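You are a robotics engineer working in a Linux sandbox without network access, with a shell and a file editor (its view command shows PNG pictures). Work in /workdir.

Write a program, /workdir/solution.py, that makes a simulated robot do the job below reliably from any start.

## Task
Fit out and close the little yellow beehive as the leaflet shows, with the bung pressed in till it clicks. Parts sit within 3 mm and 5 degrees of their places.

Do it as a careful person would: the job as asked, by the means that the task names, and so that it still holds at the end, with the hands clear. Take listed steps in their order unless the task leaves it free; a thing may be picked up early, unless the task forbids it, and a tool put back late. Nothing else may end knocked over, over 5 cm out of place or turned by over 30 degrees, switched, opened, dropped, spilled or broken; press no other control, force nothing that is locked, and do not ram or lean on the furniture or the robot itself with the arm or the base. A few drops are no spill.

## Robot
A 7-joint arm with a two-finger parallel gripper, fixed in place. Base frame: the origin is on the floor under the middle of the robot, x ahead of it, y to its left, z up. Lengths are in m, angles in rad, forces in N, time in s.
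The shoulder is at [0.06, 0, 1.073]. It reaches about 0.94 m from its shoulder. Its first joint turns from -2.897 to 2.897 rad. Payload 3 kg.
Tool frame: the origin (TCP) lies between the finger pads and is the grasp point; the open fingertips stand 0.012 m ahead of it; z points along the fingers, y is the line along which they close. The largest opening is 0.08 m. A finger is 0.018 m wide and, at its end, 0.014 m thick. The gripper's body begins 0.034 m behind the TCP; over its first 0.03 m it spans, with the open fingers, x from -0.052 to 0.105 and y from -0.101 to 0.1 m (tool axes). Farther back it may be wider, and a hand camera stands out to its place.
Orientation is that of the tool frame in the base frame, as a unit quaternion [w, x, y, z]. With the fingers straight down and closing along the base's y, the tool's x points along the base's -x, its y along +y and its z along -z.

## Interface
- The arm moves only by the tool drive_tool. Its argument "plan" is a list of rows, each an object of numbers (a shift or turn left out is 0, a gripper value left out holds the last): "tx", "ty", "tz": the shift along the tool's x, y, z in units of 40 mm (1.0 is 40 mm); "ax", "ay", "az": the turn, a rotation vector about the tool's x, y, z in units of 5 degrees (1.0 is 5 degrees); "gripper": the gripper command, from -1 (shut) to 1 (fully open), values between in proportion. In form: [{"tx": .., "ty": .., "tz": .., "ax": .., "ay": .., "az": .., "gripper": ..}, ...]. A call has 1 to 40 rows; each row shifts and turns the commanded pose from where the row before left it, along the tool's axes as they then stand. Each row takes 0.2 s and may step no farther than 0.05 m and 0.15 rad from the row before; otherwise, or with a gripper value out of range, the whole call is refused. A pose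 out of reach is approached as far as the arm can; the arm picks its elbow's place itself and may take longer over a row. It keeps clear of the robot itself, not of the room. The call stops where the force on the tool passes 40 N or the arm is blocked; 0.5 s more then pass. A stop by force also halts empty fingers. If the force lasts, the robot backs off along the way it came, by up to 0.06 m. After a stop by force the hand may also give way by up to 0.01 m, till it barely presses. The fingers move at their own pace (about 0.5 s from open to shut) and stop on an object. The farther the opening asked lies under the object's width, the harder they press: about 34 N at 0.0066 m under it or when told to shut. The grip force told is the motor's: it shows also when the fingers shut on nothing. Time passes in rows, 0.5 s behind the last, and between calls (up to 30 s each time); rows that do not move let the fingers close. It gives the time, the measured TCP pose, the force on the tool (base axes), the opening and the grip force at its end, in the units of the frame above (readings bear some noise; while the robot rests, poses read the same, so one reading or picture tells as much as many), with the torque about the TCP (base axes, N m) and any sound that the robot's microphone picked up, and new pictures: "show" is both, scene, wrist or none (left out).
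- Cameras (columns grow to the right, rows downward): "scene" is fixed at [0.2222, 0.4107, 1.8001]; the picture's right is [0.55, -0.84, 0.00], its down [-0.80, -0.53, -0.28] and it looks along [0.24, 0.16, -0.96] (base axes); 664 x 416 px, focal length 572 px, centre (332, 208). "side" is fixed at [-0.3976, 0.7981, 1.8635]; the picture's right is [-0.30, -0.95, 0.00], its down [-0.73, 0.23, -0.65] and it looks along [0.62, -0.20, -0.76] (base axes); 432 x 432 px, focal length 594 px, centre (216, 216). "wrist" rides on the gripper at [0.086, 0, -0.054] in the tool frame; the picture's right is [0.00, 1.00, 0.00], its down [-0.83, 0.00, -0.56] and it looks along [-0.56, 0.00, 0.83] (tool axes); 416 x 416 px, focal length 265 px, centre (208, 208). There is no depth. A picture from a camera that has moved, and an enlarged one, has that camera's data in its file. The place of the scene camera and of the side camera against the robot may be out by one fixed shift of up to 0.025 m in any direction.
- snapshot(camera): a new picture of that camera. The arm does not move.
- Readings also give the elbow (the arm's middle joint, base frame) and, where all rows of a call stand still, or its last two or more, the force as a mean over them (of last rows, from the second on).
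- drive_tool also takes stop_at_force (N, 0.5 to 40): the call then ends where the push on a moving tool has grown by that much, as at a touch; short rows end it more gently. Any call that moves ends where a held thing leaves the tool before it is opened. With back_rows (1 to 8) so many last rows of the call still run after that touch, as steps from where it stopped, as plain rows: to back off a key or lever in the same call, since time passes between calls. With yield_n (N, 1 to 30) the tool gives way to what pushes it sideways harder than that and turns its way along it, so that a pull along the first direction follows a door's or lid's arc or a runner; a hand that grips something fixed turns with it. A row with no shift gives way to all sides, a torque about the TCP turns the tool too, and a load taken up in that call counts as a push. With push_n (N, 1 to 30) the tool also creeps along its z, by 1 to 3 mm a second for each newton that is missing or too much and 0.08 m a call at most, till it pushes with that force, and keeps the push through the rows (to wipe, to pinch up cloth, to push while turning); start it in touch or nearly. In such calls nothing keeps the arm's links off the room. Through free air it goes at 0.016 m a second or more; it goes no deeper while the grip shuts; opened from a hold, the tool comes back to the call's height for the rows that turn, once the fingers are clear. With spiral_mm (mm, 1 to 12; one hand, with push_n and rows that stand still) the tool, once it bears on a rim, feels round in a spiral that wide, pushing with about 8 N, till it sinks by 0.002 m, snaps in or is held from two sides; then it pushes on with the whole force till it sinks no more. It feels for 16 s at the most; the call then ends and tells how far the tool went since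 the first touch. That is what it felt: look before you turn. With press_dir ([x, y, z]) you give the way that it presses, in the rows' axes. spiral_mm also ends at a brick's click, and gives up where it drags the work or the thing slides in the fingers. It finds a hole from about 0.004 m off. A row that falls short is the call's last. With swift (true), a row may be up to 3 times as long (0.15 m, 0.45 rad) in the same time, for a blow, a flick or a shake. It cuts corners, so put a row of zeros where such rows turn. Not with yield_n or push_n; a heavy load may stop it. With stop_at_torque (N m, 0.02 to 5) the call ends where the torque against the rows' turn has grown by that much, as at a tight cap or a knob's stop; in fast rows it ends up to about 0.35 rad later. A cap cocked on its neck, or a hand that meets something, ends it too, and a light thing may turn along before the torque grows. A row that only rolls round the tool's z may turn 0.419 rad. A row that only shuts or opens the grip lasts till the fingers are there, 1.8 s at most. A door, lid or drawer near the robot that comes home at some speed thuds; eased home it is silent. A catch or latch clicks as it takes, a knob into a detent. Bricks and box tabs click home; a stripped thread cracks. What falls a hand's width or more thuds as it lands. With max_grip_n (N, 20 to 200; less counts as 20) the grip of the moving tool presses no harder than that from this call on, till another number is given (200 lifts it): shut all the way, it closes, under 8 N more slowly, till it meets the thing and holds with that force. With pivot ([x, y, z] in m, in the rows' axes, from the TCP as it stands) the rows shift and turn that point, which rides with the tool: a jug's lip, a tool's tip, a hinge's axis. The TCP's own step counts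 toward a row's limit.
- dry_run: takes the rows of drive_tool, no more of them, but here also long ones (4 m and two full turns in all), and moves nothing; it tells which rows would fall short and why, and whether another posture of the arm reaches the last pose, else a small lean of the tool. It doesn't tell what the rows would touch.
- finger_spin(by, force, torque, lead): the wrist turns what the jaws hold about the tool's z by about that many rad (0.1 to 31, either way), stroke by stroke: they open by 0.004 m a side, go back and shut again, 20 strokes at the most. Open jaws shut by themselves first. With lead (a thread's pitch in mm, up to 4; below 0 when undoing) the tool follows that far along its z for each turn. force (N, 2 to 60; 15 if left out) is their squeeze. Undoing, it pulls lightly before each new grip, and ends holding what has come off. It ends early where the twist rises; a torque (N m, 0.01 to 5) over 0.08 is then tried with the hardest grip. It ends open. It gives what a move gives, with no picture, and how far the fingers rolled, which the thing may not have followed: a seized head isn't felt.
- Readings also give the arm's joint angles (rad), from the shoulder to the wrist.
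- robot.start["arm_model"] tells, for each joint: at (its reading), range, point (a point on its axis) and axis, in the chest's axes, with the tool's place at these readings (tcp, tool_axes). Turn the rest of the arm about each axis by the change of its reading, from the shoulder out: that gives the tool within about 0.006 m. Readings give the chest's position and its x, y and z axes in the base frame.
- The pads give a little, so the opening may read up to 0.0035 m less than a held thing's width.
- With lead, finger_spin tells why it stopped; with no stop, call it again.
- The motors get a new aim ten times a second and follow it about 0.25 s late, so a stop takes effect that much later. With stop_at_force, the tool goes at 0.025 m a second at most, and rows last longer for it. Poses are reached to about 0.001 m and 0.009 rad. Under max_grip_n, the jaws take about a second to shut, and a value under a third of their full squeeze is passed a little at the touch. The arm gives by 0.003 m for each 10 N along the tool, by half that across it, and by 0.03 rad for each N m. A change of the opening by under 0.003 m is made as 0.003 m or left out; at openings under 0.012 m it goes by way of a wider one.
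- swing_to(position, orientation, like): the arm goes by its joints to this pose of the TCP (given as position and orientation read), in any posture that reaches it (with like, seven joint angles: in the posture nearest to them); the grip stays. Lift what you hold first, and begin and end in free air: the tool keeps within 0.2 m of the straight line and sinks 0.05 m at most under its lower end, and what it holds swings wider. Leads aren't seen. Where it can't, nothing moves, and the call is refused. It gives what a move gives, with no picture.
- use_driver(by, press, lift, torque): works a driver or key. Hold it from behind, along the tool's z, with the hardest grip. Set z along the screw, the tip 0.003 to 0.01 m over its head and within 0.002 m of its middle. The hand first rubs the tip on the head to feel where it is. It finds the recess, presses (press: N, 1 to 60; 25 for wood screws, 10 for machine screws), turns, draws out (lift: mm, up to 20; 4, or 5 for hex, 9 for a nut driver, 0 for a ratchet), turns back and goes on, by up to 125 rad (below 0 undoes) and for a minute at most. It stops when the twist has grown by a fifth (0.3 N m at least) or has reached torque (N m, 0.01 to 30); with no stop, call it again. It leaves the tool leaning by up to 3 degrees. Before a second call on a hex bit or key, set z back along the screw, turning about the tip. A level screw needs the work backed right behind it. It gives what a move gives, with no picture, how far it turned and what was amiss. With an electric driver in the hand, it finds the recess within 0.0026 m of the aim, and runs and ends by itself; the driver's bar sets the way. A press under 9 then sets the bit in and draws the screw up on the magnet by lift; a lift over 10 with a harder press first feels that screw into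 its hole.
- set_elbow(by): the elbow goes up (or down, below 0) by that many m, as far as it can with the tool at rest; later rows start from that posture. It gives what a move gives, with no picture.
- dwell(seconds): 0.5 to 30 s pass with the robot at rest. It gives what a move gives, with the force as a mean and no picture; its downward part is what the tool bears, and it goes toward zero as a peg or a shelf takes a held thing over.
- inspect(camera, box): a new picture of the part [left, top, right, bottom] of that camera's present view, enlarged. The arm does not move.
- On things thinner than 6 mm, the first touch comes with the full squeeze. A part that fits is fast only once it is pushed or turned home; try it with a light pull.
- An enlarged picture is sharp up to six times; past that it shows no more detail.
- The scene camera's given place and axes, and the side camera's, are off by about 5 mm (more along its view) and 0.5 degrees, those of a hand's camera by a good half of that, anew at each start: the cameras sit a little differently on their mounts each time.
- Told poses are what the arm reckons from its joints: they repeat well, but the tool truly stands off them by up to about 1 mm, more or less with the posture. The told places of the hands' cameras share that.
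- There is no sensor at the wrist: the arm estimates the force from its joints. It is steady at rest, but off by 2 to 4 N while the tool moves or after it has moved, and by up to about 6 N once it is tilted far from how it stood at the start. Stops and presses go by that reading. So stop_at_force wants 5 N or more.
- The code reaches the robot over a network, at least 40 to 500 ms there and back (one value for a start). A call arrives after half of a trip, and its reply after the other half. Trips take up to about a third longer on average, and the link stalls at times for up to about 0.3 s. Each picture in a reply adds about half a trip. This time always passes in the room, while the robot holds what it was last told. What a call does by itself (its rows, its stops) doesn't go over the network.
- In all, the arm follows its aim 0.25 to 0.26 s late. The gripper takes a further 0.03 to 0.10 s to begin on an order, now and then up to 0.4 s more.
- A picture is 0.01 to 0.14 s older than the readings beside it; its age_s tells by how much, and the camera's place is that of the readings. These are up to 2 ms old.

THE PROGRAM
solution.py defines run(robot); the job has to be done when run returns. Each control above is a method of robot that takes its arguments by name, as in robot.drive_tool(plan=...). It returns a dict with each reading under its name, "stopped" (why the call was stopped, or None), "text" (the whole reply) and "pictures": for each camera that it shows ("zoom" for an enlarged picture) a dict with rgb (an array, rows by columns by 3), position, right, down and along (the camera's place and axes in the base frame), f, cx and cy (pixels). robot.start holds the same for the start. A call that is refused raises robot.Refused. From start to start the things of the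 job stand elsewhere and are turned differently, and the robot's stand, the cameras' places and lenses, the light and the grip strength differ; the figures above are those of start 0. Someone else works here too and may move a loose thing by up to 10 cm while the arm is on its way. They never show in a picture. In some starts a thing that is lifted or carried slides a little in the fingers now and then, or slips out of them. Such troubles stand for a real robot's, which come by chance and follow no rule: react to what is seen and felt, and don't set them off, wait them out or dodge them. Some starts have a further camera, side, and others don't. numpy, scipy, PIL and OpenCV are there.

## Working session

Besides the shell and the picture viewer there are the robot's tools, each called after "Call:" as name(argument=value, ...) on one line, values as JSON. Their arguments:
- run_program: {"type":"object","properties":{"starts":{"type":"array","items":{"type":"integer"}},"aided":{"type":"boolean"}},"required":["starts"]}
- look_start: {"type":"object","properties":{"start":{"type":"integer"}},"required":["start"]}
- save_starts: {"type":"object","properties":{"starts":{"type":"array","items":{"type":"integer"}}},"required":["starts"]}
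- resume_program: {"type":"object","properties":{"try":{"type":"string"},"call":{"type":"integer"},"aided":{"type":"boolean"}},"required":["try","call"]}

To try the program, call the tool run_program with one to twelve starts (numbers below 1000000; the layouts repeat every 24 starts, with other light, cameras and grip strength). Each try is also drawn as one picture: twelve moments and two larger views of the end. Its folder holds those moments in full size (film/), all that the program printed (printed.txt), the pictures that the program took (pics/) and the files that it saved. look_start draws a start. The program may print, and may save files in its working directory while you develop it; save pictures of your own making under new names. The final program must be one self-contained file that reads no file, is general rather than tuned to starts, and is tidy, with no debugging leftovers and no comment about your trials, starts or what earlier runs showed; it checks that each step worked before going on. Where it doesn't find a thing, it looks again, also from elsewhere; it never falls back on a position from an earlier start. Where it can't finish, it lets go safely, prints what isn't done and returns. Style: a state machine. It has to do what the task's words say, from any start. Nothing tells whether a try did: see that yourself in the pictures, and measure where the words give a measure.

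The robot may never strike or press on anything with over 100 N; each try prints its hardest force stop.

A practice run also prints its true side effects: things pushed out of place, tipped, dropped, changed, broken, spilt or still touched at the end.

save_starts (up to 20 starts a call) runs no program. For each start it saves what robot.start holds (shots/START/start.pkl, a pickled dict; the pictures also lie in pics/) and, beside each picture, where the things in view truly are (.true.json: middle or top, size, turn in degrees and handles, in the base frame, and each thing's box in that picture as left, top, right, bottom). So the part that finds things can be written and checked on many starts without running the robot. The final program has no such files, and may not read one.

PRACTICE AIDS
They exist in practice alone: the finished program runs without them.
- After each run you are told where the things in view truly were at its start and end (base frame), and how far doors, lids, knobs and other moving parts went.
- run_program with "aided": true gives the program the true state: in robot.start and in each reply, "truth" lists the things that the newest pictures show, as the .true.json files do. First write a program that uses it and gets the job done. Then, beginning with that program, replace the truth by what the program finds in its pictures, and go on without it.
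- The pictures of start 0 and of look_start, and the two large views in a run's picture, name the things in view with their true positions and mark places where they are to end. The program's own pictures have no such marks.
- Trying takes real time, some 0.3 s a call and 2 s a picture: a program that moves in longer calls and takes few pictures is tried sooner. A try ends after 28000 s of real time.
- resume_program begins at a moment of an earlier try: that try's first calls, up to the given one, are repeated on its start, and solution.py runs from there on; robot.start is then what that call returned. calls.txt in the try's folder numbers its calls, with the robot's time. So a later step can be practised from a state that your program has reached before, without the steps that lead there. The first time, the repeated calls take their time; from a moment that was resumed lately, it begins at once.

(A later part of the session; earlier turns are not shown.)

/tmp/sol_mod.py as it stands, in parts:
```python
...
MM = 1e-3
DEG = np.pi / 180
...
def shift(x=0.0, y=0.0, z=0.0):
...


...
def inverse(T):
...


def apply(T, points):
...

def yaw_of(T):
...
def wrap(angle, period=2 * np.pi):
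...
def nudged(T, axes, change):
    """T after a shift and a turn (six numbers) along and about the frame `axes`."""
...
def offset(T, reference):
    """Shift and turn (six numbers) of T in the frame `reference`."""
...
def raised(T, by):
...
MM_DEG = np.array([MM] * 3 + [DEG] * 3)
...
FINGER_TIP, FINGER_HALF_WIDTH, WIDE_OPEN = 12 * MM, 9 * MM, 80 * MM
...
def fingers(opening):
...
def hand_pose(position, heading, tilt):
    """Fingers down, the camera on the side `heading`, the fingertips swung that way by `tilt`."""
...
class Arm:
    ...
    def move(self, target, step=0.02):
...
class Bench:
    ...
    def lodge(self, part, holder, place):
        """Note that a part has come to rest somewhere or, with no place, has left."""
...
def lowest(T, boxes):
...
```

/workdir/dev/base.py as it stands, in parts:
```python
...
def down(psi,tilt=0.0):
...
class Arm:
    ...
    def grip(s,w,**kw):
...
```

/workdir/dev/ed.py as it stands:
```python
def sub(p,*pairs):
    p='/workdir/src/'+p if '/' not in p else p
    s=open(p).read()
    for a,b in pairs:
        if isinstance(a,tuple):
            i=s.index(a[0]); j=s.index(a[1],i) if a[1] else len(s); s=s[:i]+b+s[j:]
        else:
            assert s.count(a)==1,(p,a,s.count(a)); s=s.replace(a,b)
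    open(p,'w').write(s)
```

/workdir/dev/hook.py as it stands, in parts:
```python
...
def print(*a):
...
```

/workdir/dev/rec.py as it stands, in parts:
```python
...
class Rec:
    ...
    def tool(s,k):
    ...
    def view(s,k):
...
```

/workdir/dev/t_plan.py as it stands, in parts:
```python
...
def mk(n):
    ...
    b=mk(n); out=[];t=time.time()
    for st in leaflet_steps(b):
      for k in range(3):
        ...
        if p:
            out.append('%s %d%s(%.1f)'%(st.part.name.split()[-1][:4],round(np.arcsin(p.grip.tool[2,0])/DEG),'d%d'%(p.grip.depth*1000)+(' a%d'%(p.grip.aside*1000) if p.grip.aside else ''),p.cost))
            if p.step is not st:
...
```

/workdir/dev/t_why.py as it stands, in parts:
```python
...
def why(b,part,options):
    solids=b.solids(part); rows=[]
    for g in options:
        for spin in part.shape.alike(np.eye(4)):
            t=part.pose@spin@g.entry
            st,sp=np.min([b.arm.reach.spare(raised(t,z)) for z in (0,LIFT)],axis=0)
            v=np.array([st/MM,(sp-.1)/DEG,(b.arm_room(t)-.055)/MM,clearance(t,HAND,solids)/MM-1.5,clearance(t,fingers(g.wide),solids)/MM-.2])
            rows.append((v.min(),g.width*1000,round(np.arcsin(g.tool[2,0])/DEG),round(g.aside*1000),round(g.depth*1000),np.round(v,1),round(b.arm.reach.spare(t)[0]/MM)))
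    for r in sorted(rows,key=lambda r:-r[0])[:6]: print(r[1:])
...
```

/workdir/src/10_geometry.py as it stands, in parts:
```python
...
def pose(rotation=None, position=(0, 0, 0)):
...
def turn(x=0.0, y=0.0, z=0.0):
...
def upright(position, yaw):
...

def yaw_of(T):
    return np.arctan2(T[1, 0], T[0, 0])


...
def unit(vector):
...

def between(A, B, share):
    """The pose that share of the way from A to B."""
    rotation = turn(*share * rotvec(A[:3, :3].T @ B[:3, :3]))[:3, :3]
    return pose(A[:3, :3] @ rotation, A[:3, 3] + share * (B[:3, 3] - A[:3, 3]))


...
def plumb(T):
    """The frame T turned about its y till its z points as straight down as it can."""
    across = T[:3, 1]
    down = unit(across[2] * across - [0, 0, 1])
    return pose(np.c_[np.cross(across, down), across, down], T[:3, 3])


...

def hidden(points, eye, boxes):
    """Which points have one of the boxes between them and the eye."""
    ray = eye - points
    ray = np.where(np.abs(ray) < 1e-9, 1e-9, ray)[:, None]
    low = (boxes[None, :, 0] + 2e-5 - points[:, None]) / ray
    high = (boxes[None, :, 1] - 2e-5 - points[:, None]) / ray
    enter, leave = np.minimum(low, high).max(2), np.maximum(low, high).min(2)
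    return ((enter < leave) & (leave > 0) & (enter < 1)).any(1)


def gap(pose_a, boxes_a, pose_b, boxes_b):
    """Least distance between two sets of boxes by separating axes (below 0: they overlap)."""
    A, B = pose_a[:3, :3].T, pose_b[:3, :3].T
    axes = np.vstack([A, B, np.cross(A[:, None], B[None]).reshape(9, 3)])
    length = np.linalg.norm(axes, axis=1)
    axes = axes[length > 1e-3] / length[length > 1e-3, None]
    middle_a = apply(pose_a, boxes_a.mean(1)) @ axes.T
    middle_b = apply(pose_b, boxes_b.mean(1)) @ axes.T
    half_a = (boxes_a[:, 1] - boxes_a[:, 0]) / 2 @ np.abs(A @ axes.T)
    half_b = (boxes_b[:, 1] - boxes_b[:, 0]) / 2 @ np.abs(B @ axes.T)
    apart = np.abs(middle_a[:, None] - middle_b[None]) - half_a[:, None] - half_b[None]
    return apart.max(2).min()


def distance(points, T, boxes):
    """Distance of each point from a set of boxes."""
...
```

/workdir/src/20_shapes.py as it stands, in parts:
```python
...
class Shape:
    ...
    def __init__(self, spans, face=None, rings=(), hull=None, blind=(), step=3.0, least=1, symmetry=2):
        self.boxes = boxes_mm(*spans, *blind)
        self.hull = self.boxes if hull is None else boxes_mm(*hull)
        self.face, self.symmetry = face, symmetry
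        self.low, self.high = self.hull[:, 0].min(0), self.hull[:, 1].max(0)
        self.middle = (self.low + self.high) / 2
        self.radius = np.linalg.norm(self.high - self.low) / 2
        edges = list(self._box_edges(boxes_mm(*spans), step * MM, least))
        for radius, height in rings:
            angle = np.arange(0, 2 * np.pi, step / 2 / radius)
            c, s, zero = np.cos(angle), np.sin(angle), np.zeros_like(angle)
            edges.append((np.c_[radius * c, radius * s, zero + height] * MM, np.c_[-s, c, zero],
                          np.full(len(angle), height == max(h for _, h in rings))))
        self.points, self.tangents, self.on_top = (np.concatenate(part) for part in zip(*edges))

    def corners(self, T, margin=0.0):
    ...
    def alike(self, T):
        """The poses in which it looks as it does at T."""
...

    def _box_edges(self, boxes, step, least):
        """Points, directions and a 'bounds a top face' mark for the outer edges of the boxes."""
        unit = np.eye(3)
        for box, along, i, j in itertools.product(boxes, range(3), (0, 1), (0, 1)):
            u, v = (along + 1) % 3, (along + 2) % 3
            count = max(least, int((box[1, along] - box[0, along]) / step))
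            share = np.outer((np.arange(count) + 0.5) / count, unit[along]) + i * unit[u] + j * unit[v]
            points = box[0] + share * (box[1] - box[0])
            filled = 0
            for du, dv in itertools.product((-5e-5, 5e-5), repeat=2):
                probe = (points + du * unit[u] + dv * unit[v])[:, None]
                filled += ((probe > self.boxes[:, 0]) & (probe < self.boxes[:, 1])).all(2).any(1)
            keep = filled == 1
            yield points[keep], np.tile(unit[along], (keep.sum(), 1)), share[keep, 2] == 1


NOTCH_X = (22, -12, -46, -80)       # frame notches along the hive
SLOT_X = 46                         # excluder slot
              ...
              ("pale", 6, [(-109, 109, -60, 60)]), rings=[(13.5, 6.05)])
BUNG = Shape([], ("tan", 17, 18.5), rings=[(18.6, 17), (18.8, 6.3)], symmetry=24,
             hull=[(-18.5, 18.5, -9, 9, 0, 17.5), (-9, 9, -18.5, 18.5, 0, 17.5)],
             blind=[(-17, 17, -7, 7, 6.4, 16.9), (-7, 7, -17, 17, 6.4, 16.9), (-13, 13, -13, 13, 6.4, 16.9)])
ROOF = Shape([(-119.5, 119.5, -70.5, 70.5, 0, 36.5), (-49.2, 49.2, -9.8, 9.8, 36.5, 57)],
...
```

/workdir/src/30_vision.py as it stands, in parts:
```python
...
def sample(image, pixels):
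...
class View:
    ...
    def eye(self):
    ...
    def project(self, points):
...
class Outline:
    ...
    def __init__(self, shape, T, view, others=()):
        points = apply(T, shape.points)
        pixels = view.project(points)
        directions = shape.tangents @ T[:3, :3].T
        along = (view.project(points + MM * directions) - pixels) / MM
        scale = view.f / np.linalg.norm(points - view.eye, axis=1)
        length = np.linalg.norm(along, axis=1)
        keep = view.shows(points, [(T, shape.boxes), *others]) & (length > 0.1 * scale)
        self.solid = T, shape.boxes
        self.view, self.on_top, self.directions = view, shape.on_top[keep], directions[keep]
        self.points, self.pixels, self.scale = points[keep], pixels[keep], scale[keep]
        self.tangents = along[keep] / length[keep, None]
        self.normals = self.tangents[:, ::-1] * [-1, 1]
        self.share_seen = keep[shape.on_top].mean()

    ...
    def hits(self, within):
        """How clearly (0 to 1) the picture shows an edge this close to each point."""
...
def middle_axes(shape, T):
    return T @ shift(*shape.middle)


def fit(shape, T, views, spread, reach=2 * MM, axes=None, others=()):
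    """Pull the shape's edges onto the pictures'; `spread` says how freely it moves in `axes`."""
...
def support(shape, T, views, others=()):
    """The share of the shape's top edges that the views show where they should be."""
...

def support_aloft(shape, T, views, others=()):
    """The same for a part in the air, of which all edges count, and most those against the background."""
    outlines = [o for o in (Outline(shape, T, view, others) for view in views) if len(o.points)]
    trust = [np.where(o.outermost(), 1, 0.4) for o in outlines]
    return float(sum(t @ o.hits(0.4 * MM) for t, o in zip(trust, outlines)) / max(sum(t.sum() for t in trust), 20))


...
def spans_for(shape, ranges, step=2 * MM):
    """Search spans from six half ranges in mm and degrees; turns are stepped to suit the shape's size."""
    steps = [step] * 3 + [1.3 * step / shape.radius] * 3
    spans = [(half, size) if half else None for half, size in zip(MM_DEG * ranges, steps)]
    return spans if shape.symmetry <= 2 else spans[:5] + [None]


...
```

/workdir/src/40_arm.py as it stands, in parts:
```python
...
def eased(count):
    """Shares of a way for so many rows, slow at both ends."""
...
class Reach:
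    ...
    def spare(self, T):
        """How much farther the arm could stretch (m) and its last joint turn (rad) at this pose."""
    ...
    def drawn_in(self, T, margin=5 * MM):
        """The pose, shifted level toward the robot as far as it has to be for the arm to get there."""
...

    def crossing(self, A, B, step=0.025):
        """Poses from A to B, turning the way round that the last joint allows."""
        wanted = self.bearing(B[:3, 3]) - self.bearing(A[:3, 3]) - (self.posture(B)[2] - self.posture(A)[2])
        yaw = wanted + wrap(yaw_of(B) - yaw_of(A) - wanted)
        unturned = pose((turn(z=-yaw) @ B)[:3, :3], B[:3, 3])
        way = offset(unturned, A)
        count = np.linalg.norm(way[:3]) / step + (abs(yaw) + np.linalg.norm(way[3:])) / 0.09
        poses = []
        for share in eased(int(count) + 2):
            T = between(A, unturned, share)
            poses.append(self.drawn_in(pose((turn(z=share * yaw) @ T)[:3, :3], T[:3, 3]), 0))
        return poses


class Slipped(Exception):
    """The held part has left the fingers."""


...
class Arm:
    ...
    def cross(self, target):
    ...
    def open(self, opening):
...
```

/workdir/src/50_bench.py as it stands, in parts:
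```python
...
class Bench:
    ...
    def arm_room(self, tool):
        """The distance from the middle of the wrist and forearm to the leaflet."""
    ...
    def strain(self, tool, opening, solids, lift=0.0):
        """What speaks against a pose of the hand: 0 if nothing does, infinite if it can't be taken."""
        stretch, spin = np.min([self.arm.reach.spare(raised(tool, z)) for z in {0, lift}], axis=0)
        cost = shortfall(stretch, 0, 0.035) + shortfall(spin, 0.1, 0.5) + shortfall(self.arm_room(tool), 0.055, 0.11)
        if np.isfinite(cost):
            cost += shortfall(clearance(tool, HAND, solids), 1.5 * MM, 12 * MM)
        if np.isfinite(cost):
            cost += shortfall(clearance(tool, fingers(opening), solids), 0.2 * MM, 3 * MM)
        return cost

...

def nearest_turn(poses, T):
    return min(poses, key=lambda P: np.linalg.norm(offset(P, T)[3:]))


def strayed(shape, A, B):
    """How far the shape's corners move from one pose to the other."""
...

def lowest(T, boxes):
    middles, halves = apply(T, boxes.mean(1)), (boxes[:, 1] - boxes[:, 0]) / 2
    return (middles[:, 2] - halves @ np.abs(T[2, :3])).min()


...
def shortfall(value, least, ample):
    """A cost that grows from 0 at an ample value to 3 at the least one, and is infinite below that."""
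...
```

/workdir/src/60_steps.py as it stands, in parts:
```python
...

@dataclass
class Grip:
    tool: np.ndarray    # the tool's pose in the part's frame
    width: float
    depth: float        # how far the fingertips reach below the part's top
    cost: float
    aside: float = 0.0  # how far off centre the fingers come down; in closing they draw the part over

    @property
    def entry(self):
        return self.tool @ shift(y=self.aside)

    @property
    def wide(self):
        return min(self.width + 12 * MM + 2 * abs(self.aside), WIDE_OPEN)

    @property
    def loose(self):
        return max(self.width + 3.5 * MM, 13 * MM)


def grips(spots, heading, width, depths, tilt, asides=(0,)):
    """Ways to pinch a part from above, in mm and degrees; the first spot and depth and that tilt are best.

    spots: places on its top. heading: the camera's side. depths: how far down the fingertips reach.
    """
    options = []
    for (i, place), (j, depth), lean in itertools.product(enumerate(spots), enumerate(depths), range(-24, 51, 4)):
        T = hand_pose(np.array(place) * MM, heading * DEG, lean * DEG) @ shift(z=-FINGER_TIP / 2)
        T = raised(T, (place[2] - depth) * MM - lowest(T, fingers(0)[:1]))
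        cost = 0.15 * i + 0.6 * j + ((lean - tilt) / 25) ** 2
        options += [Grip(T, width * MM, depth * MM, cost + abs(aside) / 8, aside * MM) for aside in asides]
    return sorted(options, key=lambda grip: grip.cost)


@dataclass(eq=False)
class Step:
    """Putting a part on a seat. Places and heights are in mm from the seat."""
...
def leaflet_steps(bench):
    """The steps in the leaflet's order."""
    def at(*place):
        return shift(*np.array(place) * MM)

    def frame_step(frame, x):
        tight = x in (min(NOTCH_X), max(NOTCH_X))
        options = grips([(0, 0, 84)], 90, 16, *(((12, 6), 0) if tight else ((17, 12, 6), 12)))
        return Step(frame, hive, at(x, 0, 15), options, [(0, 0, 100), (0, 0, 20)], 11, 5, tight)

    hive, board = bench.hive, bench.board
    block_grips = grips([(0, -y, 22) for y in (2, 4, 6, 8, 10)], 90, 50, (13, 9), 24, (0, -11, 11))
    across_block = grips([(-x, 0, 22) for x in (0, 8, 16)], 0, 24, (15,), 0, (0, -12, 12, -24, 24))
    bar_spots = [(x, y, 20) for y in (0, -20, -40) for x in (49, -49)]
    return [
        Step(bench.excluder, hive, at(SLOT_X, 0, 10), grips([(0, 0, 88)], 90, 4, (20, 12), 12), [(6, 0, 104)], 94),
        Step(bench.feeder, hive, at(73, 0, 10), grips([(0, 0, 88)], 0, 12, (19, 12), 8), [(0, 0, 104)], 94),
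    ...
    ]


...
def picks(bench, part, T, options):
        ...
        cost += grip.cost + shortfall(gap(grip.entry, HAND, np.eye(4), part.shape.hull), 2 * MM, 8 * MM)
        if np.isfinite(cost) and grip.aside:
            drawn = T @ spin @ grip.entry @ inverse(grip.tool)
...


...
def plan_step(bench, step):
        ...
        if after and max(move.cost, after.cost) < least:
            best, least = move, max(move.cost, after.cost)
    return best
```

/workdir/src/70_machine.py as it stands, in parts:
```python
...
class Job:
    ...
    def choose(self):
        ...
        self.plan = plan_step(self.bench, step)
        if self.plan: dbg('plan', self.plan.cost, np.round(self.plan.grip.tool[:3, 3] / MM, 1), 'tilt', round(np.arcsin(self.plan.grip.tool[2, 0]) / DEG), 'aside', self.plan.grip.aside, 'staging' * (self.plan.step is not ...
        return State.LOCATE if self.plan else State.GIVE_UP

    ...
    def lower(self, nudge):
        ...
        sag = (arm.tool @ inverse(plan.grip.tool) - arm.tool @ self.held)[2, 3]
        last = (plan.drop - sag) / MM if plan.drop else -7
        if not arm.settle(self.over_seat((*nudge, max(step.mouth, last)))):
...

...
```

```bash
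cd /workdir/dev && python - <<'E'
from ed import sub
sub('60_steps.py',
 (("@dataclass\nclass Grip","@dataclass(eq=False)\nclass Step"),'''@dataclass
class Grip:
    tool: np.ndarray    # the tool's pose in the part's frame
    entry: np.ndarray   # the same before the fingers close: in closing they may draw a light part over and turn it
    width: float
    wide: float         # the opening with which they come down
    depth: float        # how far the fingertips reach below the part's top
    cost: float

    @property
    def loose(self):
        return max(self.width + 3.5 * MM, 13 * MM)


def grips(spots, heading, width, depths, tilt, asides=(0,), skews=(0,)):
    """Ways to pinch a part from above, in mm and degrees; the first spot and depth and that tilt are best.

    spots: places on its top. heading: the camera's side. depths: how far down the fingertips reach.
    asides, skews: how far off centre and how far turned the fingers may come down.
    """
    options = []
    for (i, place), (j, depth), lean in itertools.product(enumerate(spots), enumerate(depths), range(-24, 51, 4)):
        T = hand_pose(np.array(place) * MM, heading * DEG, lean * DEG) @ shift(z=-FINGER_TIP / 2)
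        T = raised(T, (place[2] - depth) * MM - lowest(T, fingers(0)[:1]))
        for aside, skew in itertools.product(asides, skews):
            entry = nudged(T, shift(*np.array(place) * MM), [0, 0, 0, 0, 0, skew * DEG]) @ shift(y=aside * MM)
            wide = ((width + 26 * np.sin(abs(skew) * DEG)) / np.cos(skew * DEG) + 2 * abs(aside) + 12) * MM
            cost = 0.15 * i + 0.6 * j + ((lean - tilt) / 25) ** 2 + abs(aside) / 8 + abs(skew) / 20
            if wide < WIDE_OPEN + 5 * MM:
                options.append(Grip(T, entry, width * MM, min(wide, WIDE_OPEN), depth * MM, cost))
    return sorted(options, key=lambda grip: grip.cost)


'''),
 ("(15,), 0, (0, -12, 12, -24, 24))","(15,), 0, (0, -12, 12, -24, 24), (0, -20, 20, -40, 40))"),
 ("if np.isfinite(cost) and grip.aside:","if np.isfinite(cost) and not np.allclose(grip.entry, grip.tool):"),
 ('''            best, least = move, max(move.cost, after.cost)
''','''            best, least = move, max(move.cost, after.cost)
            if after.cost < max(move.cost, 1.5):
                break
'''))
sub('70_machine.py',("'aside', self.plan.grip.aside,","'entry', np.round(offset(self.plan.grip.entry, self.plan.grip.tool) / MM_DEG),"),("if plan.drop else -7","if plan.drop else -12"))
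sub('/workdir/dev/t_plan.py',("(' a%d'%(p.grip.aside*1000) if p.grip.aside else '')","('' if np.allclose(p.grip.entry,p.grip.tool) else ' a%d s%d'%(np.linalg.norm((p.grip.entry-p.grip.tool)[:3,3])*1000,round(wrap(yaw_of(p.grip.entry)-yaw_of(p.grip.tool))/DEG)))"),("30:-15","30:9"),("for st in leaflet_steps(b):","for i,st in enumerate(leaflet_steps(b)):\n      if i<6 and len(sys.argv)>1: b.lodge(st.part,st.base,st.seat); continue"))
sub('/workdir/dev/t_why.py',("round(g.aside*1000),","round(np.linalg.norm((g.entry-g.tool)[:3,3])*1000),round(wrap(yaw_of(g.entry)-yaw_of(g.tool))/DEG),"))
E
python t_plan.py 4 5 30 32 34 25; python - <<'E'
from t_plan import *
from t_why import why
for n in (5,30):
    b=mk(n); S=leaflet_steps(b)
    for st in S[:6]: b.lodge(st.part,st.base,st.seat)
    for t in (b.rack,b.block,b.leaflet): print(t.name,np.round(offset(t.pose,b.hive.pose)/MM_DEG))
    print('robot',np.round(apply(inverse(b.hive.pose),b.arm.reach.shoulder)/MM))
    why(b,b.block,S[6].any_grips)
E
```

```text
4 bloc 8d13(0.7) STAGE w50 [ -78. -164.]|bloc 20d9(2.9)|boar 8d13(0.6)|bung -8d9(2.7)|roof 8d19(0.3) 33.6
5 entrance block NONE|boar 12d13 a11 s0(2.0)|bung 0d9(0.4)|roof 8d19(0.4) 2.7
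30 entrance block NONE|boar 12d13(0.2)|bung 0d9(0.4)|roof 8d19(0.5) 3.2
32 bloc -4d15(1.0) STAGE w24 [373. -87.]|bloc 44d13(0.8)|boar 16d13(1.9)|bung 0d9(0.4)|roof 8d19(0.5) 6.9
34 bloc -12d15 a0 s20(6.9) STAGE w24 [ -14. -178.]|bloc 20d9(2.8)|boar 4d13(0.4)|bung 16d9(1.5)|roof 16d19(0.5) 8.4
25 bloc 24d9(4.5)|boar 12d13(0.8)|bung 0d9(0.6)|roof 12d19(0.3) 3.0
frame holder [255.  64.   0.   0.   0.   0.]
entrance block [404. 149.   0.   0.   0.   2.]
leaflet [-45. 142.   0. -27.   0.   0.]
robot [ 100. -685.  333.]
(50.0, 48, 0, 0, 13, array([  8.2, -11.2, 232.9, -16.8,   1.6]), 8)
(50.0, 48, 0, 0, 9, array([  9.3, -11.5, 234.3, -16.8,   1.6]), 9)
(50.0, 48, 11, 0, 13, array([  4.3, -11.4, 240.2, -16.8,   3.6]), 4)
(50.0, 48, 11, 0, 9, array([  5.4, -11.7, 241.4, -16.8,   3.6]), 5)
(50.0, 48, 11, 0, 13, array([ 11.9, -11.1, 226.1, -16.8, -18.4]), 12)
(50.0, 48, 11, 0, 9, array([ 13.1, -11.4, 227.6, -16.8, -18.4]), 13)
frame holder [239.  58.   0.   0.   0.  -1.]
entrance block [ 291.  211.    0.   -0.   -0. -172.]
leaflet [  9. 142.   0. -27.  -0.   0.]
robot [ 192. -602.  333.]
(24.0, 8, 1, 40, 15, array([-4. , 60.5, 86.2, -5.7,  6.8]), -4)
(24.0, -8, 1, 40, 15, array([-8. , 77.2, 89.2, -7.8,  6.8]), -8)
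(24.0, -8, 1, 40, 15, array([-6. , 76.6, 87.5, -9.1,  6.8]), -6)
(24.0, -8, 1, 40, 15, array([ -4. ,  75.8,  86.2, -10.3,   6.8]), -4)
(24.0, 8, 1, 40, 15, array([ -2.2,  61.2,  85.2, -11.4,   6.8]), -2)
(24.0, -12, 1, 40, 15, array([  2. ,  74.9,  93. , -11.5,   6.8]), 2)
```

```bash
cd /workdir/dev && python - <<'E'
from ed import sub
sub('10_geometry.py',
 (("def hidden(","def gap("),'''def entering(starts, rays, boxes):
    """After how many of its lengths each ray meets the first of the boxes (infinite if it meets none)."""
    rays = np.where(np.abs(rays) < 1e-9, 1e-9, rays)[..., None, :]
    low = (boxes[:, 0] + 2e-5 - starts[..., None, :]) / rays
    high = (boxes[:, 1] - 2e-5 - starts[..., None, :]) / rays
    enter, leave = np.minimum(low, high).max(-1), np.maximum(low, high).min(-1)
    return np.where((enter < leave) & (leave > 0), enter, np.inf).min(-1)


def cast(starts, rays, solids):
    """The same for a list of (pose, boxes)."""
    return np.min([entering(apply(inverse(T), starts), rays @ T[:3, :3], boxes) for T, boxes in solids], axis=0)


def hidden(points, eye, boxes):
    """Which points have one of the boxes between them and the eye."""
    return entering(points, eye - points, boxes) < 1


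'''),
 ('''    down = unit(across[2] * across - [0, 0, 1])
''','''    down = unit(across[2] * across - [0, 0, 1]) if abs(across[2]) < 0.7 else T[:3, 2]
'''),
 ("till its z points as straight down as it can.","till its z points as straight down as it can; as it is if its y is steep."),
 ('def yaw_of(T):\n    return np.arctan2(T[1, 0], T[0, 0])','def yaw_of(T):\n    return np.arctan2(T[1, 0], T[0, 0])'),
 ('def between(A, B, share):','''def angle_between(A, B):
    return np.linalg.norm(offset(A, B)[3:])


def between(A, B, share):'''))
sub('20_shapes.py',
 ('''            edges.append((np.c_[radius * c, radius * s, zero + height] * MM, np.c_[-s, c, zero],
                          np.full(len(angle), height == max(h for _, h in rings))))
        self.points, self.tangents, self.on_top = (np.concatenate(part) for part in zip(*edges))
''','''            level = np.c_[zero, zero, zero + (1 if height == max(h for _, h in rings) else -1)]
            edges.append((np.c_[radius * c, radius * s, zero + height] * MM, np.c_[-s, c, zero],
                          np.stack([level, np.c_[c, s, zero]], axis=1)))
        self.points, self.tangents, self.faces = (np.concatenate(part) for part in zip(*edges))
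'''),
 ('''"""Points, directions and a 'bounds a top face' mark for the outer edges of the boxes."""''','''"""Points along the outer edges of the boxes, with their directions and the normals of their two faces."""'''),
 ('''            yield points[keep], np.tile(unit[along], (keep.sum(), 1)), share[keep, 2] == 1
''','''            faces = [(2 * i - 1) * axes[u], (2 * j - 1) * axes[v]]
            yield points[keep], np.tile(axes[along], (keep.sum(), 1)), np.tile(faces, (keep.sum(), 1, 1))
'''),
 ("        unit = np.eye(3)\n","        axes = np.eye(3)\n"),("unit[along]) + i * unit[u] + j * unit[v]","axes[along]) + i * axes[u] + j * axes[v]"),("du * unit[u] + dv * unit[v]","du * axes[u] + dv * axes[v]"),
 ('''    def _box_edges(self''','''    def skin(self):
        """Points spread over its hull, each with its outward normal scaled by the area that it stands for."""
        points, areas, axes = [], [], np.eye(3)
        for box, along, side in itertools.product(self.hull, range(3), (0, 1)):
            size = box[1] - box[0]
            counts = np.where(axes[along], 1, np.ceil(size * 5 / self.radius)).astype(int)
            shares = (np.indices(counts).reshape(3, -1).T + 0.5) / counts
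            shares[:, along] = side
            points.append(box[0] + shares * size)
            areas.append(np.tile((2 * side - 1) * axes[along] * size.prod() / size[along] / len(shares), (len(shares), 1)))
        points, areas = np.vstack(points), np.vstack(areas)
        outside = distance(points + MM * np.sign(areas), np.eye(4), self.hull) > 0
        return points[outside], areas[outside]

    def _box_edges(self'''),
 ("rings=[(18.6, 17), (18.8, 6.3)], symmetry=24,\n             hull=[(-18.5, 18.5, -9, 9, 0, 17.5), (-9, 9, -18.5, 18.5, 0, 17.5)],",
  "rings=[(18.6, 17), (18.8, 6.3), (13.2, 0)], symmetry=24,\n             hull=[(-18.5, 18.5, -9, 9, 0, 17.5), (-9, 9, -18.5, 18.5, 0, 17.5)],"),
 ("(-13, 13, -13, 13, 6.4, 16.9)])","(-13, 13, -13, 13, 6.4, 16.9),\n                    (-9, 9, -9, 9, 0.1, 6.4)])"))
sub('30_vision.py',
 ("        self.view, self.on_top, self.directions = view, shape.on_top[keep], directions[keep]\n","        on_top = (shape.faces @ T[2, :3]).max(1) > 0.55\n        self.view, self.on_top, self.directions = view, on_top[keep], directions[keep]\n"),
 ("keep[shape.on_top].mean()","keep[on_top].mean()"),
 ("    return T @ shift(*shape.middle)","    return upright(apply(T, shape.middle), yaw_of(T))"),
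 ("    return spans if shape.symmetry <= 2 else spans[:5] + [None]","    return spans if shape.symmetry <= 2 else spans[:5] + [None]"))
sub('40_arm.py',
 (("    def crossing(","class Slipped"),'''    def crossing(self, A, B, step=0.025):
        """Poses from A to B, turning the way round that the last joint allows."""
        normal = np.cross(A[:3, 2], B[:3, 2])
        swing = normal * np.arctan2(np.linalg.norm(normal), A[:3, 2] @ B[:3, 2]) / max(np.linalg.norm(normal), 1e-9)
        untwisted = pose(turn(*swing)[:3, :3] @ A[:3, :3], B[:3, 3])
        short, ways = yaw_of(inverse(untwisted) @ B), []
        for twist in (short, short - 2 * np.pi * np.sign(short)):
            count = np.linalg.norm((B - A)[:3, 3]) / step + (abs(twist) + np.linalg.norm(swing)) / 0.09
            ways.append([self.drawn_in(between(A, untwisted, share) @ turn(z=share * twist), 0)
                         for share in eased(int(count) + 2)])
        return max(ways, key=lambda way: min(0.02, *(self.spare(T)[1] for T in way)))


'''))
sub('50_bench.py',
 ("key=lambda P: np.linalg.norm(offset(P, T)[3:]))","key=lambda P: angle_between(P, T))"),
 ('''        cost = shortfall(stretch, 0, 0.035) + shortfall(spin, 0.1, 0.5) + shortfall(self.arm_room(tool), 0.055, 0.11)
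''','''        cost = shortfall(stretch, 0, 0.035) + shortfall(spin, 0.1, 0.5) + shortfall(-tool[2, 2], -0.1, 0.65)
        if np.isfinite(cost):
            cost += shortfall(self.arm_room(tool), 0.055, 0.11)
'''))
E
cat > ../src/35_lost.py <<'E'
# ----------------------------------------------------------------------------
# A lost part: it lies where the pictures have changed, in any posture
# ----------------------------------------------------------------------------

TUMBLED = MM_DEG * [10, 10, 10, 15, 15, 15]
BETWEEN_VIEWS = MM_DEG * [0.5, 0.5, 0.5, 0.2, 0.2, 0.2]


class Traces:
    """Two views from one place as evidence, pixel by pixel, for (up to 1) or against (below 0) the lost part."""

    def __init__(self, before, after, solids, former):
        self.view = after
        pixels = np.indices(after.size[::-1])[::-1].transpose(1, 2, 0) + 0.5
        rays = np.dstack([(pixels - after.centre) / after.f, np.ones(pixels.shape[:2])]) @ after.camera[:3, :3].T
        rays /= np.linalg.norm(rays, axis=2, keepdims=True)
        self.depth = np.float32(np.minimum(cast(after.eye, rays, [*solids, *after.cover]), 3))
        old, new = sample(before.image, before.project(after.eye + rays * self.depth[..., None])), after.image
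        near = np.ones((3, 3), np.uint8)
        change = np.linalg.norm(new - np.clip(new, cv2.erode(old, near), cv2.dilate(old, near)), axis=2)
        changed = 1 - np.exp(-(change / (5 + 2 * np.percentile(change, 70))) ** 2)
        dimming = (new * old).sum(2) / ((old * old).sum(2) + 1)
        shadow = (dimming < 1) * np.exp(-(np.linalg.norm(new - dimming[..., None] * old, axis=2) / 9) ** 2)
        was_there = cast(after.eye, rays, [former]) < self.depth
        evidence = np.where(was_there, 0.6 - 0.5 * changed, changed * (1.4 - 0.9 * shadow) - 0.4)
        evidence[[0, -1]] = evidence[:, [0, -1]] = 0
        self.evidence = cv2.GaussianBlur(np.float32(evidence), (0, 0), 1.2)

    def at(self, points):
        """The evidence at each point; 0 where something known hides it."""
        pixels = self.view.project(points)
        seen = sample(self.depth, pixels) > np.linalg.norm(points - self.view.eye, axis=-1) - 6 * MM
        return seen * sample(self.evidence, pixels)


class Hunt:
    """The search for the poses in which a shape covers the traces and rests on what is known."""

    CELL, SPAN = 2 * MM, 0.32

    def __init__(self, shape, traces, solids, middle):
        self.shape, self.traces = shape, traces
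        self.random = np.random.default_rng(0)
        points, areas = shape.skin()
        self.points = np.vstack([points, shape.hull.reshape(-1, 3)]) - shape.middle
        self.areas = np.vstack([areas, 0 * shape.hull.reshape(-1, 3)]) * 4 / np.linalg.norm(areas, axis=1).sum()
        self.corner = middle[:2] - self.SPAN
        line = np.arange(self.CELL / 2, 2 * self.SPAN, self.CELL)
        sky = np.dstack([*np.meshgrid(self.corner[0] + line, self.corner[1] + line), np.full((len(line),) * 2, 3.0)])
        ground = np.float32(3 - cast(sky, np.array([0, 0, -1.0]), solids))
        self.low, self.high = (morph(ground, np.ones((3, 3))) for morph in (cv2.erode, cv2.dilate))
        self.places = np.vstack([sky[::4, ::4].reshape(-1, 3) * [1, 1, 0] + [0, 0, ground.min() + z]
                                 for z in np.arange(0.005, 0.16, 0.01)])

    def merit(self, rotations, middles):
        points = self.points @ rotations.transpose(0, 2, 1) + middles[:, None]
        areas = self.areas @ rotations.transpose(0, 2, 1)
        covered = 0
        for traces in self.traces:
            rays = traces.view.eye - points
            facing = np.maximum((areas * rays).sum(2), 0) / np.linalg.norm(rays, axis=2)
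            covered = covered + (facing * traces.at(points)).sum(1) / len(self.traces)
        cells = (points[..., :2] - self.corner) / self.CELL
        sunk = np.clip((sample(self.low, cells) - points[..., 2] - 2 * MM) / (8 * MM), 0, 1).mean(1)
        afloat = np.maximum((points[..., 2] - sample(self.high, cells)).min(1) - 5 * MM, 0)
        return covered - 2 * sunk - afloat / 0.05

    def rate(self, T):
        return self.merit(T[None, :3, :3], apply(T, self.shape.middle)[None])[0]

    def evolve(self, rotations, middles, reach):
        """The best pose after some rounds of keeping the best ones and shaking them less and less."""
        for shrink in 0.7 ** np.arange(8):
            best = np.repeat(np.argsort(-self.merit(rotations, middles))[:len(middles) // 12], 12)
            shakes = self.random.normal(size=(len(best), 6)) * reach * shrink
            shakes[::12] = 0
            middles = middles[best] + shakes[:, :3] * 0.15 * self.shape.radius
            rotations = Rotation.from_rotvec(shakes[:, 3:] * 15 * DEG).as_matrix() @ rotations[best]
        return pose(rotations[0], middles[0]) @ shift(*-self.shape.middle)

    def guesses(self, count=3600):
        """Likely poses, the best first."""
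        places = self.places.reshape(16, -1, 3)
        chance = np.prod([np.maximum(traces.at(places), -0.01) + 0.011 for traces in self.traces], axis=0).ravel()
        quarter_turns, found = Rotation.create_group("O").as_matrix(), []
        for square in (False, False, True):
            rotations = Rotation.from_quat(self.random.normal(size=(count, 4)) * ([0, 0, 1, 1] if square else 1)).as_matrix()
            rotations = rotations @ quarter_turns[self.random.integers(24, size=count)]
            found.append(self.evolve(rotations, self.places[self.random.choice(len(chance), count, p=chance / chance.sum())], 1))
        best = max(found, key=self.rate)
        middles = np.tile(apply(best, self.shape.middle), (120, 1))
        found += [self.evolve(np.tile(best[:3, :3] @ R, (120, 1, 1)), middles, 0.6) for R in quarter_turns]
        distinct = []
        for T in sorted(found, key=self.rate, reverse=True):
            if all(strayed(self.shape, nearest_turn(self.shape.alike(T), P), P) > 0.25 * self.shape.radius for P in distinct):
                distinct.append(T)
        return distinct[:6]

    def settle(self, guesses, views, others):
        """The pose near one of the guesses that close views bear out best, with its support."""
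        def tried(T, reach):
            for width in (reach, 2 * MM):
                T = fit(self.shape, T, views, TUMBLED, width, others=others)
            backing = support_aloft(self.shape, T, views, others, 0.7 * MM)
            return backing + 0.3 * min(self.rate(T) - rated, 0), backing, T

        rated = max(map(self.rate, guesses))
        results = [tried(T, reach) for T in guesses for reach in (3 * MM, 7 * MM)]
        for size in (4, 3, 2):
            results.sort(key=lambda result: -result[0])
            for _, _, T in results[:4] * 3:
                shake = self.random.normal(size=6) * size * np.repeat([MM, 1.5 * MM / self.shape.radius], 3)
                results.append(tried(nudged(T, middle_axes(self.shape, T), shake), 1.5 * size * MM))
        _, backing, T = max(results, key=lambda result: result[0])
        return T, backing


E
python - <<'E'
from ed import sub
s=open('../src/50_bench.py').read()
a=s.index('def nearest_turn('); b=s.index('def lowest(')
moved=s[a:b]; open('../src/50_bench.py','w').write(s[:a]+s[b:])
sub('20_shapes.py',("NOTCH_X = (22",moved+"NOTCH_X = (22"))
sub('30_vision.py',("def support_aloft(shape, T, views, others=()):","def support_aloft(shape, T, views, others=(), within=0.4 * MM):"),("o.hits(0.4 * MM)","o.hits(within)"))
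sub('35_lost.py',("BETWEEN_VIEWS = MM_DEG * [0.5, 0.5, 0.5, 0.2, 0.2, 0.2]\n",""))
E
sed -n '/^@dataclass(eq=False)/,$p' ../src/60_steps.py | head -5
```

```text
@dataclass(eq=False)
class Step:
    """Putting a part on a seat. Places and heights are in mm from the seat."""
    part: Thing
    base: Thing                     # what it goes on or in
```

```bash
cd /workdir; ls; ls src dev; wc -l src/*; cat dev/build.sh; cat src/00_header* src/10_geometry*
```

```text
dev
pics
runs
shots
solution.py
src
start0
dev:
base.py
build.sh
cal.pkl
data.py
dimfit.py
dims.py
e1.py
e2.py
e3.py
e4.py
e5.py
e6.py
ed.py
ev.py
hook.py
lg
load.py
mont.py
moved.py
rec.py
rng
series.py
slides.py
t_cal.py
t_dims2.py
t_dims3.py
t_find.py
t_held.py
t_plan.py
t_track.py
t_why.py
t_x.py
tools.py
truths.py
v.py

src:
00_header.py
10_geometry.py
20_shapes.py
30_vision.py
35_lost.py
40_arm.py
50_bench.py
60_steps.py
70_machine.py
   13 src/00_header.py
  134 src/10_geometry.py
  146 src/20_shapes.py
  323 src/30_vision.py
  116 src/35_lost.py
  216 src/40_arm.py
  208 src/50_bench.py
  154 src/60_steps.py
  416 src/70_machine.py
 1726 total
#!/bin/bash
# build.sh [extra files] : dev build with recorder;  build.sh final : clean build
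cd /workdir
if [ "$1" = final ]; then cat src/*.py > solution.py; else cat src/*.py "$@" dev/hook.py > solution.py; fi
python -m py_compile solution.py && rm -rf __pycache__ && wc -l solution.py
"""Fit out and close the little yellow beehive."""

import itertools
from collections import Counter
from dataclasses import dataclass, replace
from enum import Enum

import cv2
import numpy as np
from scipy import fft, ndimage
from scipy.optimize import least_squares
from scipy.spatial.transform import Rotation

MM = 1e-3
DEG = np.pi / 180


# ----------------------------------------------------------------------------
# Poses (4 x 4 matrices) and boxes ([low corner, high corner])
# ----------------------------------------------------------------------------

def pose(rotation=None, position=(0, 0, 0)):
    T = np.eye(4)
    if rotation is not None:
        T[:3, :3] = rotation
    T[:3, 3] = position
    return T


def shift(x=0.0, y=0.0, z=0.0):
    return pose(None, (x, y, z))


def turn(x=0.0, y=0.0, z=0.0):
    return pose(Rotation.from_rotvec([x, y, z]).as_matrix())


def upright(position, yaw):
    return shift(*position) @ turn(z=yaw)


def inverse(T):
    return np.linalg.inv(T)


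def apply(T, points):
    return np.asarray(points) @ T[:3, :3].T + T[:3, 3]


def yaw_of(T):
    return np.arctan2(T[1, 0], T[0, 0])


def lean_of(T):
    return np.arccos(np.clip(T[2, 2], -1, 1))


def unit(vector):
    return vector / np.linalg.norm(vector)


def rotvec(R):
    return Rotation.from_matrix(R).as_rotvec()


def wrap(angle, period=2 * np.pi):
    return (angle + period / 2) % period - period / 2


def nudged(T, axes, change):
    """T after a shift and a turn (six numbers) along and about the frame `axes`."""
    return axes @ shift(*change[:3]) @ turn(*change[3:]) @ inverse(axes) @ T


def offset(T, reference):
    """Shift and turn (six numbers) of T in the frame `reference`."""
    relative = inverse(reference) @ T
    return np.r_[relative[:3, 3], rotvec(relative[:3, :3])]


def angle_between(A, B):
    return np.linalg.norm(offset(A, B)[3:])


def between(A, B, share):
    """The pose that share of the way from A to B."""
    rotation = turn(*share * rotvec(A[:3, :3].T @ B[:3, :3]))[:3, :3]
    return pose(A[:3, :3] @ rotation, A[:3, 3] + share * (B[:3, 3] - A[:3, 3]))


def raised(T, by):
    return shift(z=by) @ T


def plumb(T):
    """The frame T turned about its y till its z points as straight down as it can; as it is if its y is steep."""
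    across = T[:3, 1]
    down = unit(across[2] * across - [0, 0, 1]) if abs(across[2]) < 0.7 else T[:3, 2]
    return pose(np.c_[np.cross(across, down), across, down], T[:3, 3])


def boxes_mm(*spans):
    """Boxes from rows of (x0, x1, y0, y1, z0, z1) in mm."""
    spans = np.sort(np.array(spans, float).reshape(-1, 3, 2), axis=2)
    return spans.transpose(0, 2, 1) * MM


def entering(starts, rays, boxes):
    """After how many of its lengths each ray meets the first of the boxes (infinite if it meets none)."""
    rays = np.where(np.abs(rays) < 1e-9, 1e-9, rays)[..., None, :]
    low = (boxes[:, 0] + 2e-5 - starts[..., None, :]) / rays
    high = (boxes[:, 1] - 2e-5 - starts[..., None, :]) / rays
    enter, leave = np.minimum(low, high).max(-1), np.maximum(low, high).min(-1)
    return np.where((enter < leave) & (leave > 0), enter, np.inf).min(-1)


def cast(starts, rays, solids):
    """The same for a list of (pose, boxes)."""
    return np.min([entering(apply(inverse(T), starts), rays @ T[:3, :3], boxes) for T, boxes in solids], axis=0)


def hidden(points, eye, boxes):
    """Which points have one of the boxes between them and the eye."""
    return entering(points, eye - points, boxes) < 1


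def gap(pose_a, boxes_a, pose_b, boxes_b):
    """Least distance between two sets of boxes by separating axes (below 0: they overlap)."""
    A, B = pose_a[:3, :3].T, pose_b[:3, :3].T
    axes = np.vstack([A, B, np.cross(A[:, None], B[None]).reshape(9, 3)])
    length = np.linalg.norm(axes, axis=1)
    axes = axes[length > 1e-3] / length[length > 1e-3, None]
    middle_a = apply(pose_a, boxes_a.mean(1)) @ axes.T
    middle_b = apply(pose_b, boxes_b.mean(1)) @ axes.T
    half_a = (boxes_a[:, 1] - boxes_a[:, 0]) / 2 @ np.abs(A @ axes.T)
    half_b = (boxes_b[:, 1] - boxes_b[:, 0]) / 2 @ np.abs(B @ axes.T)
    apart = np.abs(middle_a[:, None] - middle_b[None]) - half_a[:, None] - half_b[None]
    return apart.max(2).min()


def distance(points, T, boxes):
    """Distance of each point from a set of boxes."""
    local = apply(inverse(T), points)[:, None]
    outside = np.maximum(np.maximum(boxes[None, :, 0] - local, local - boxes[None, :, 1]), 0)
    return np.linalg.norm(outside, axis=2).min(1)
```

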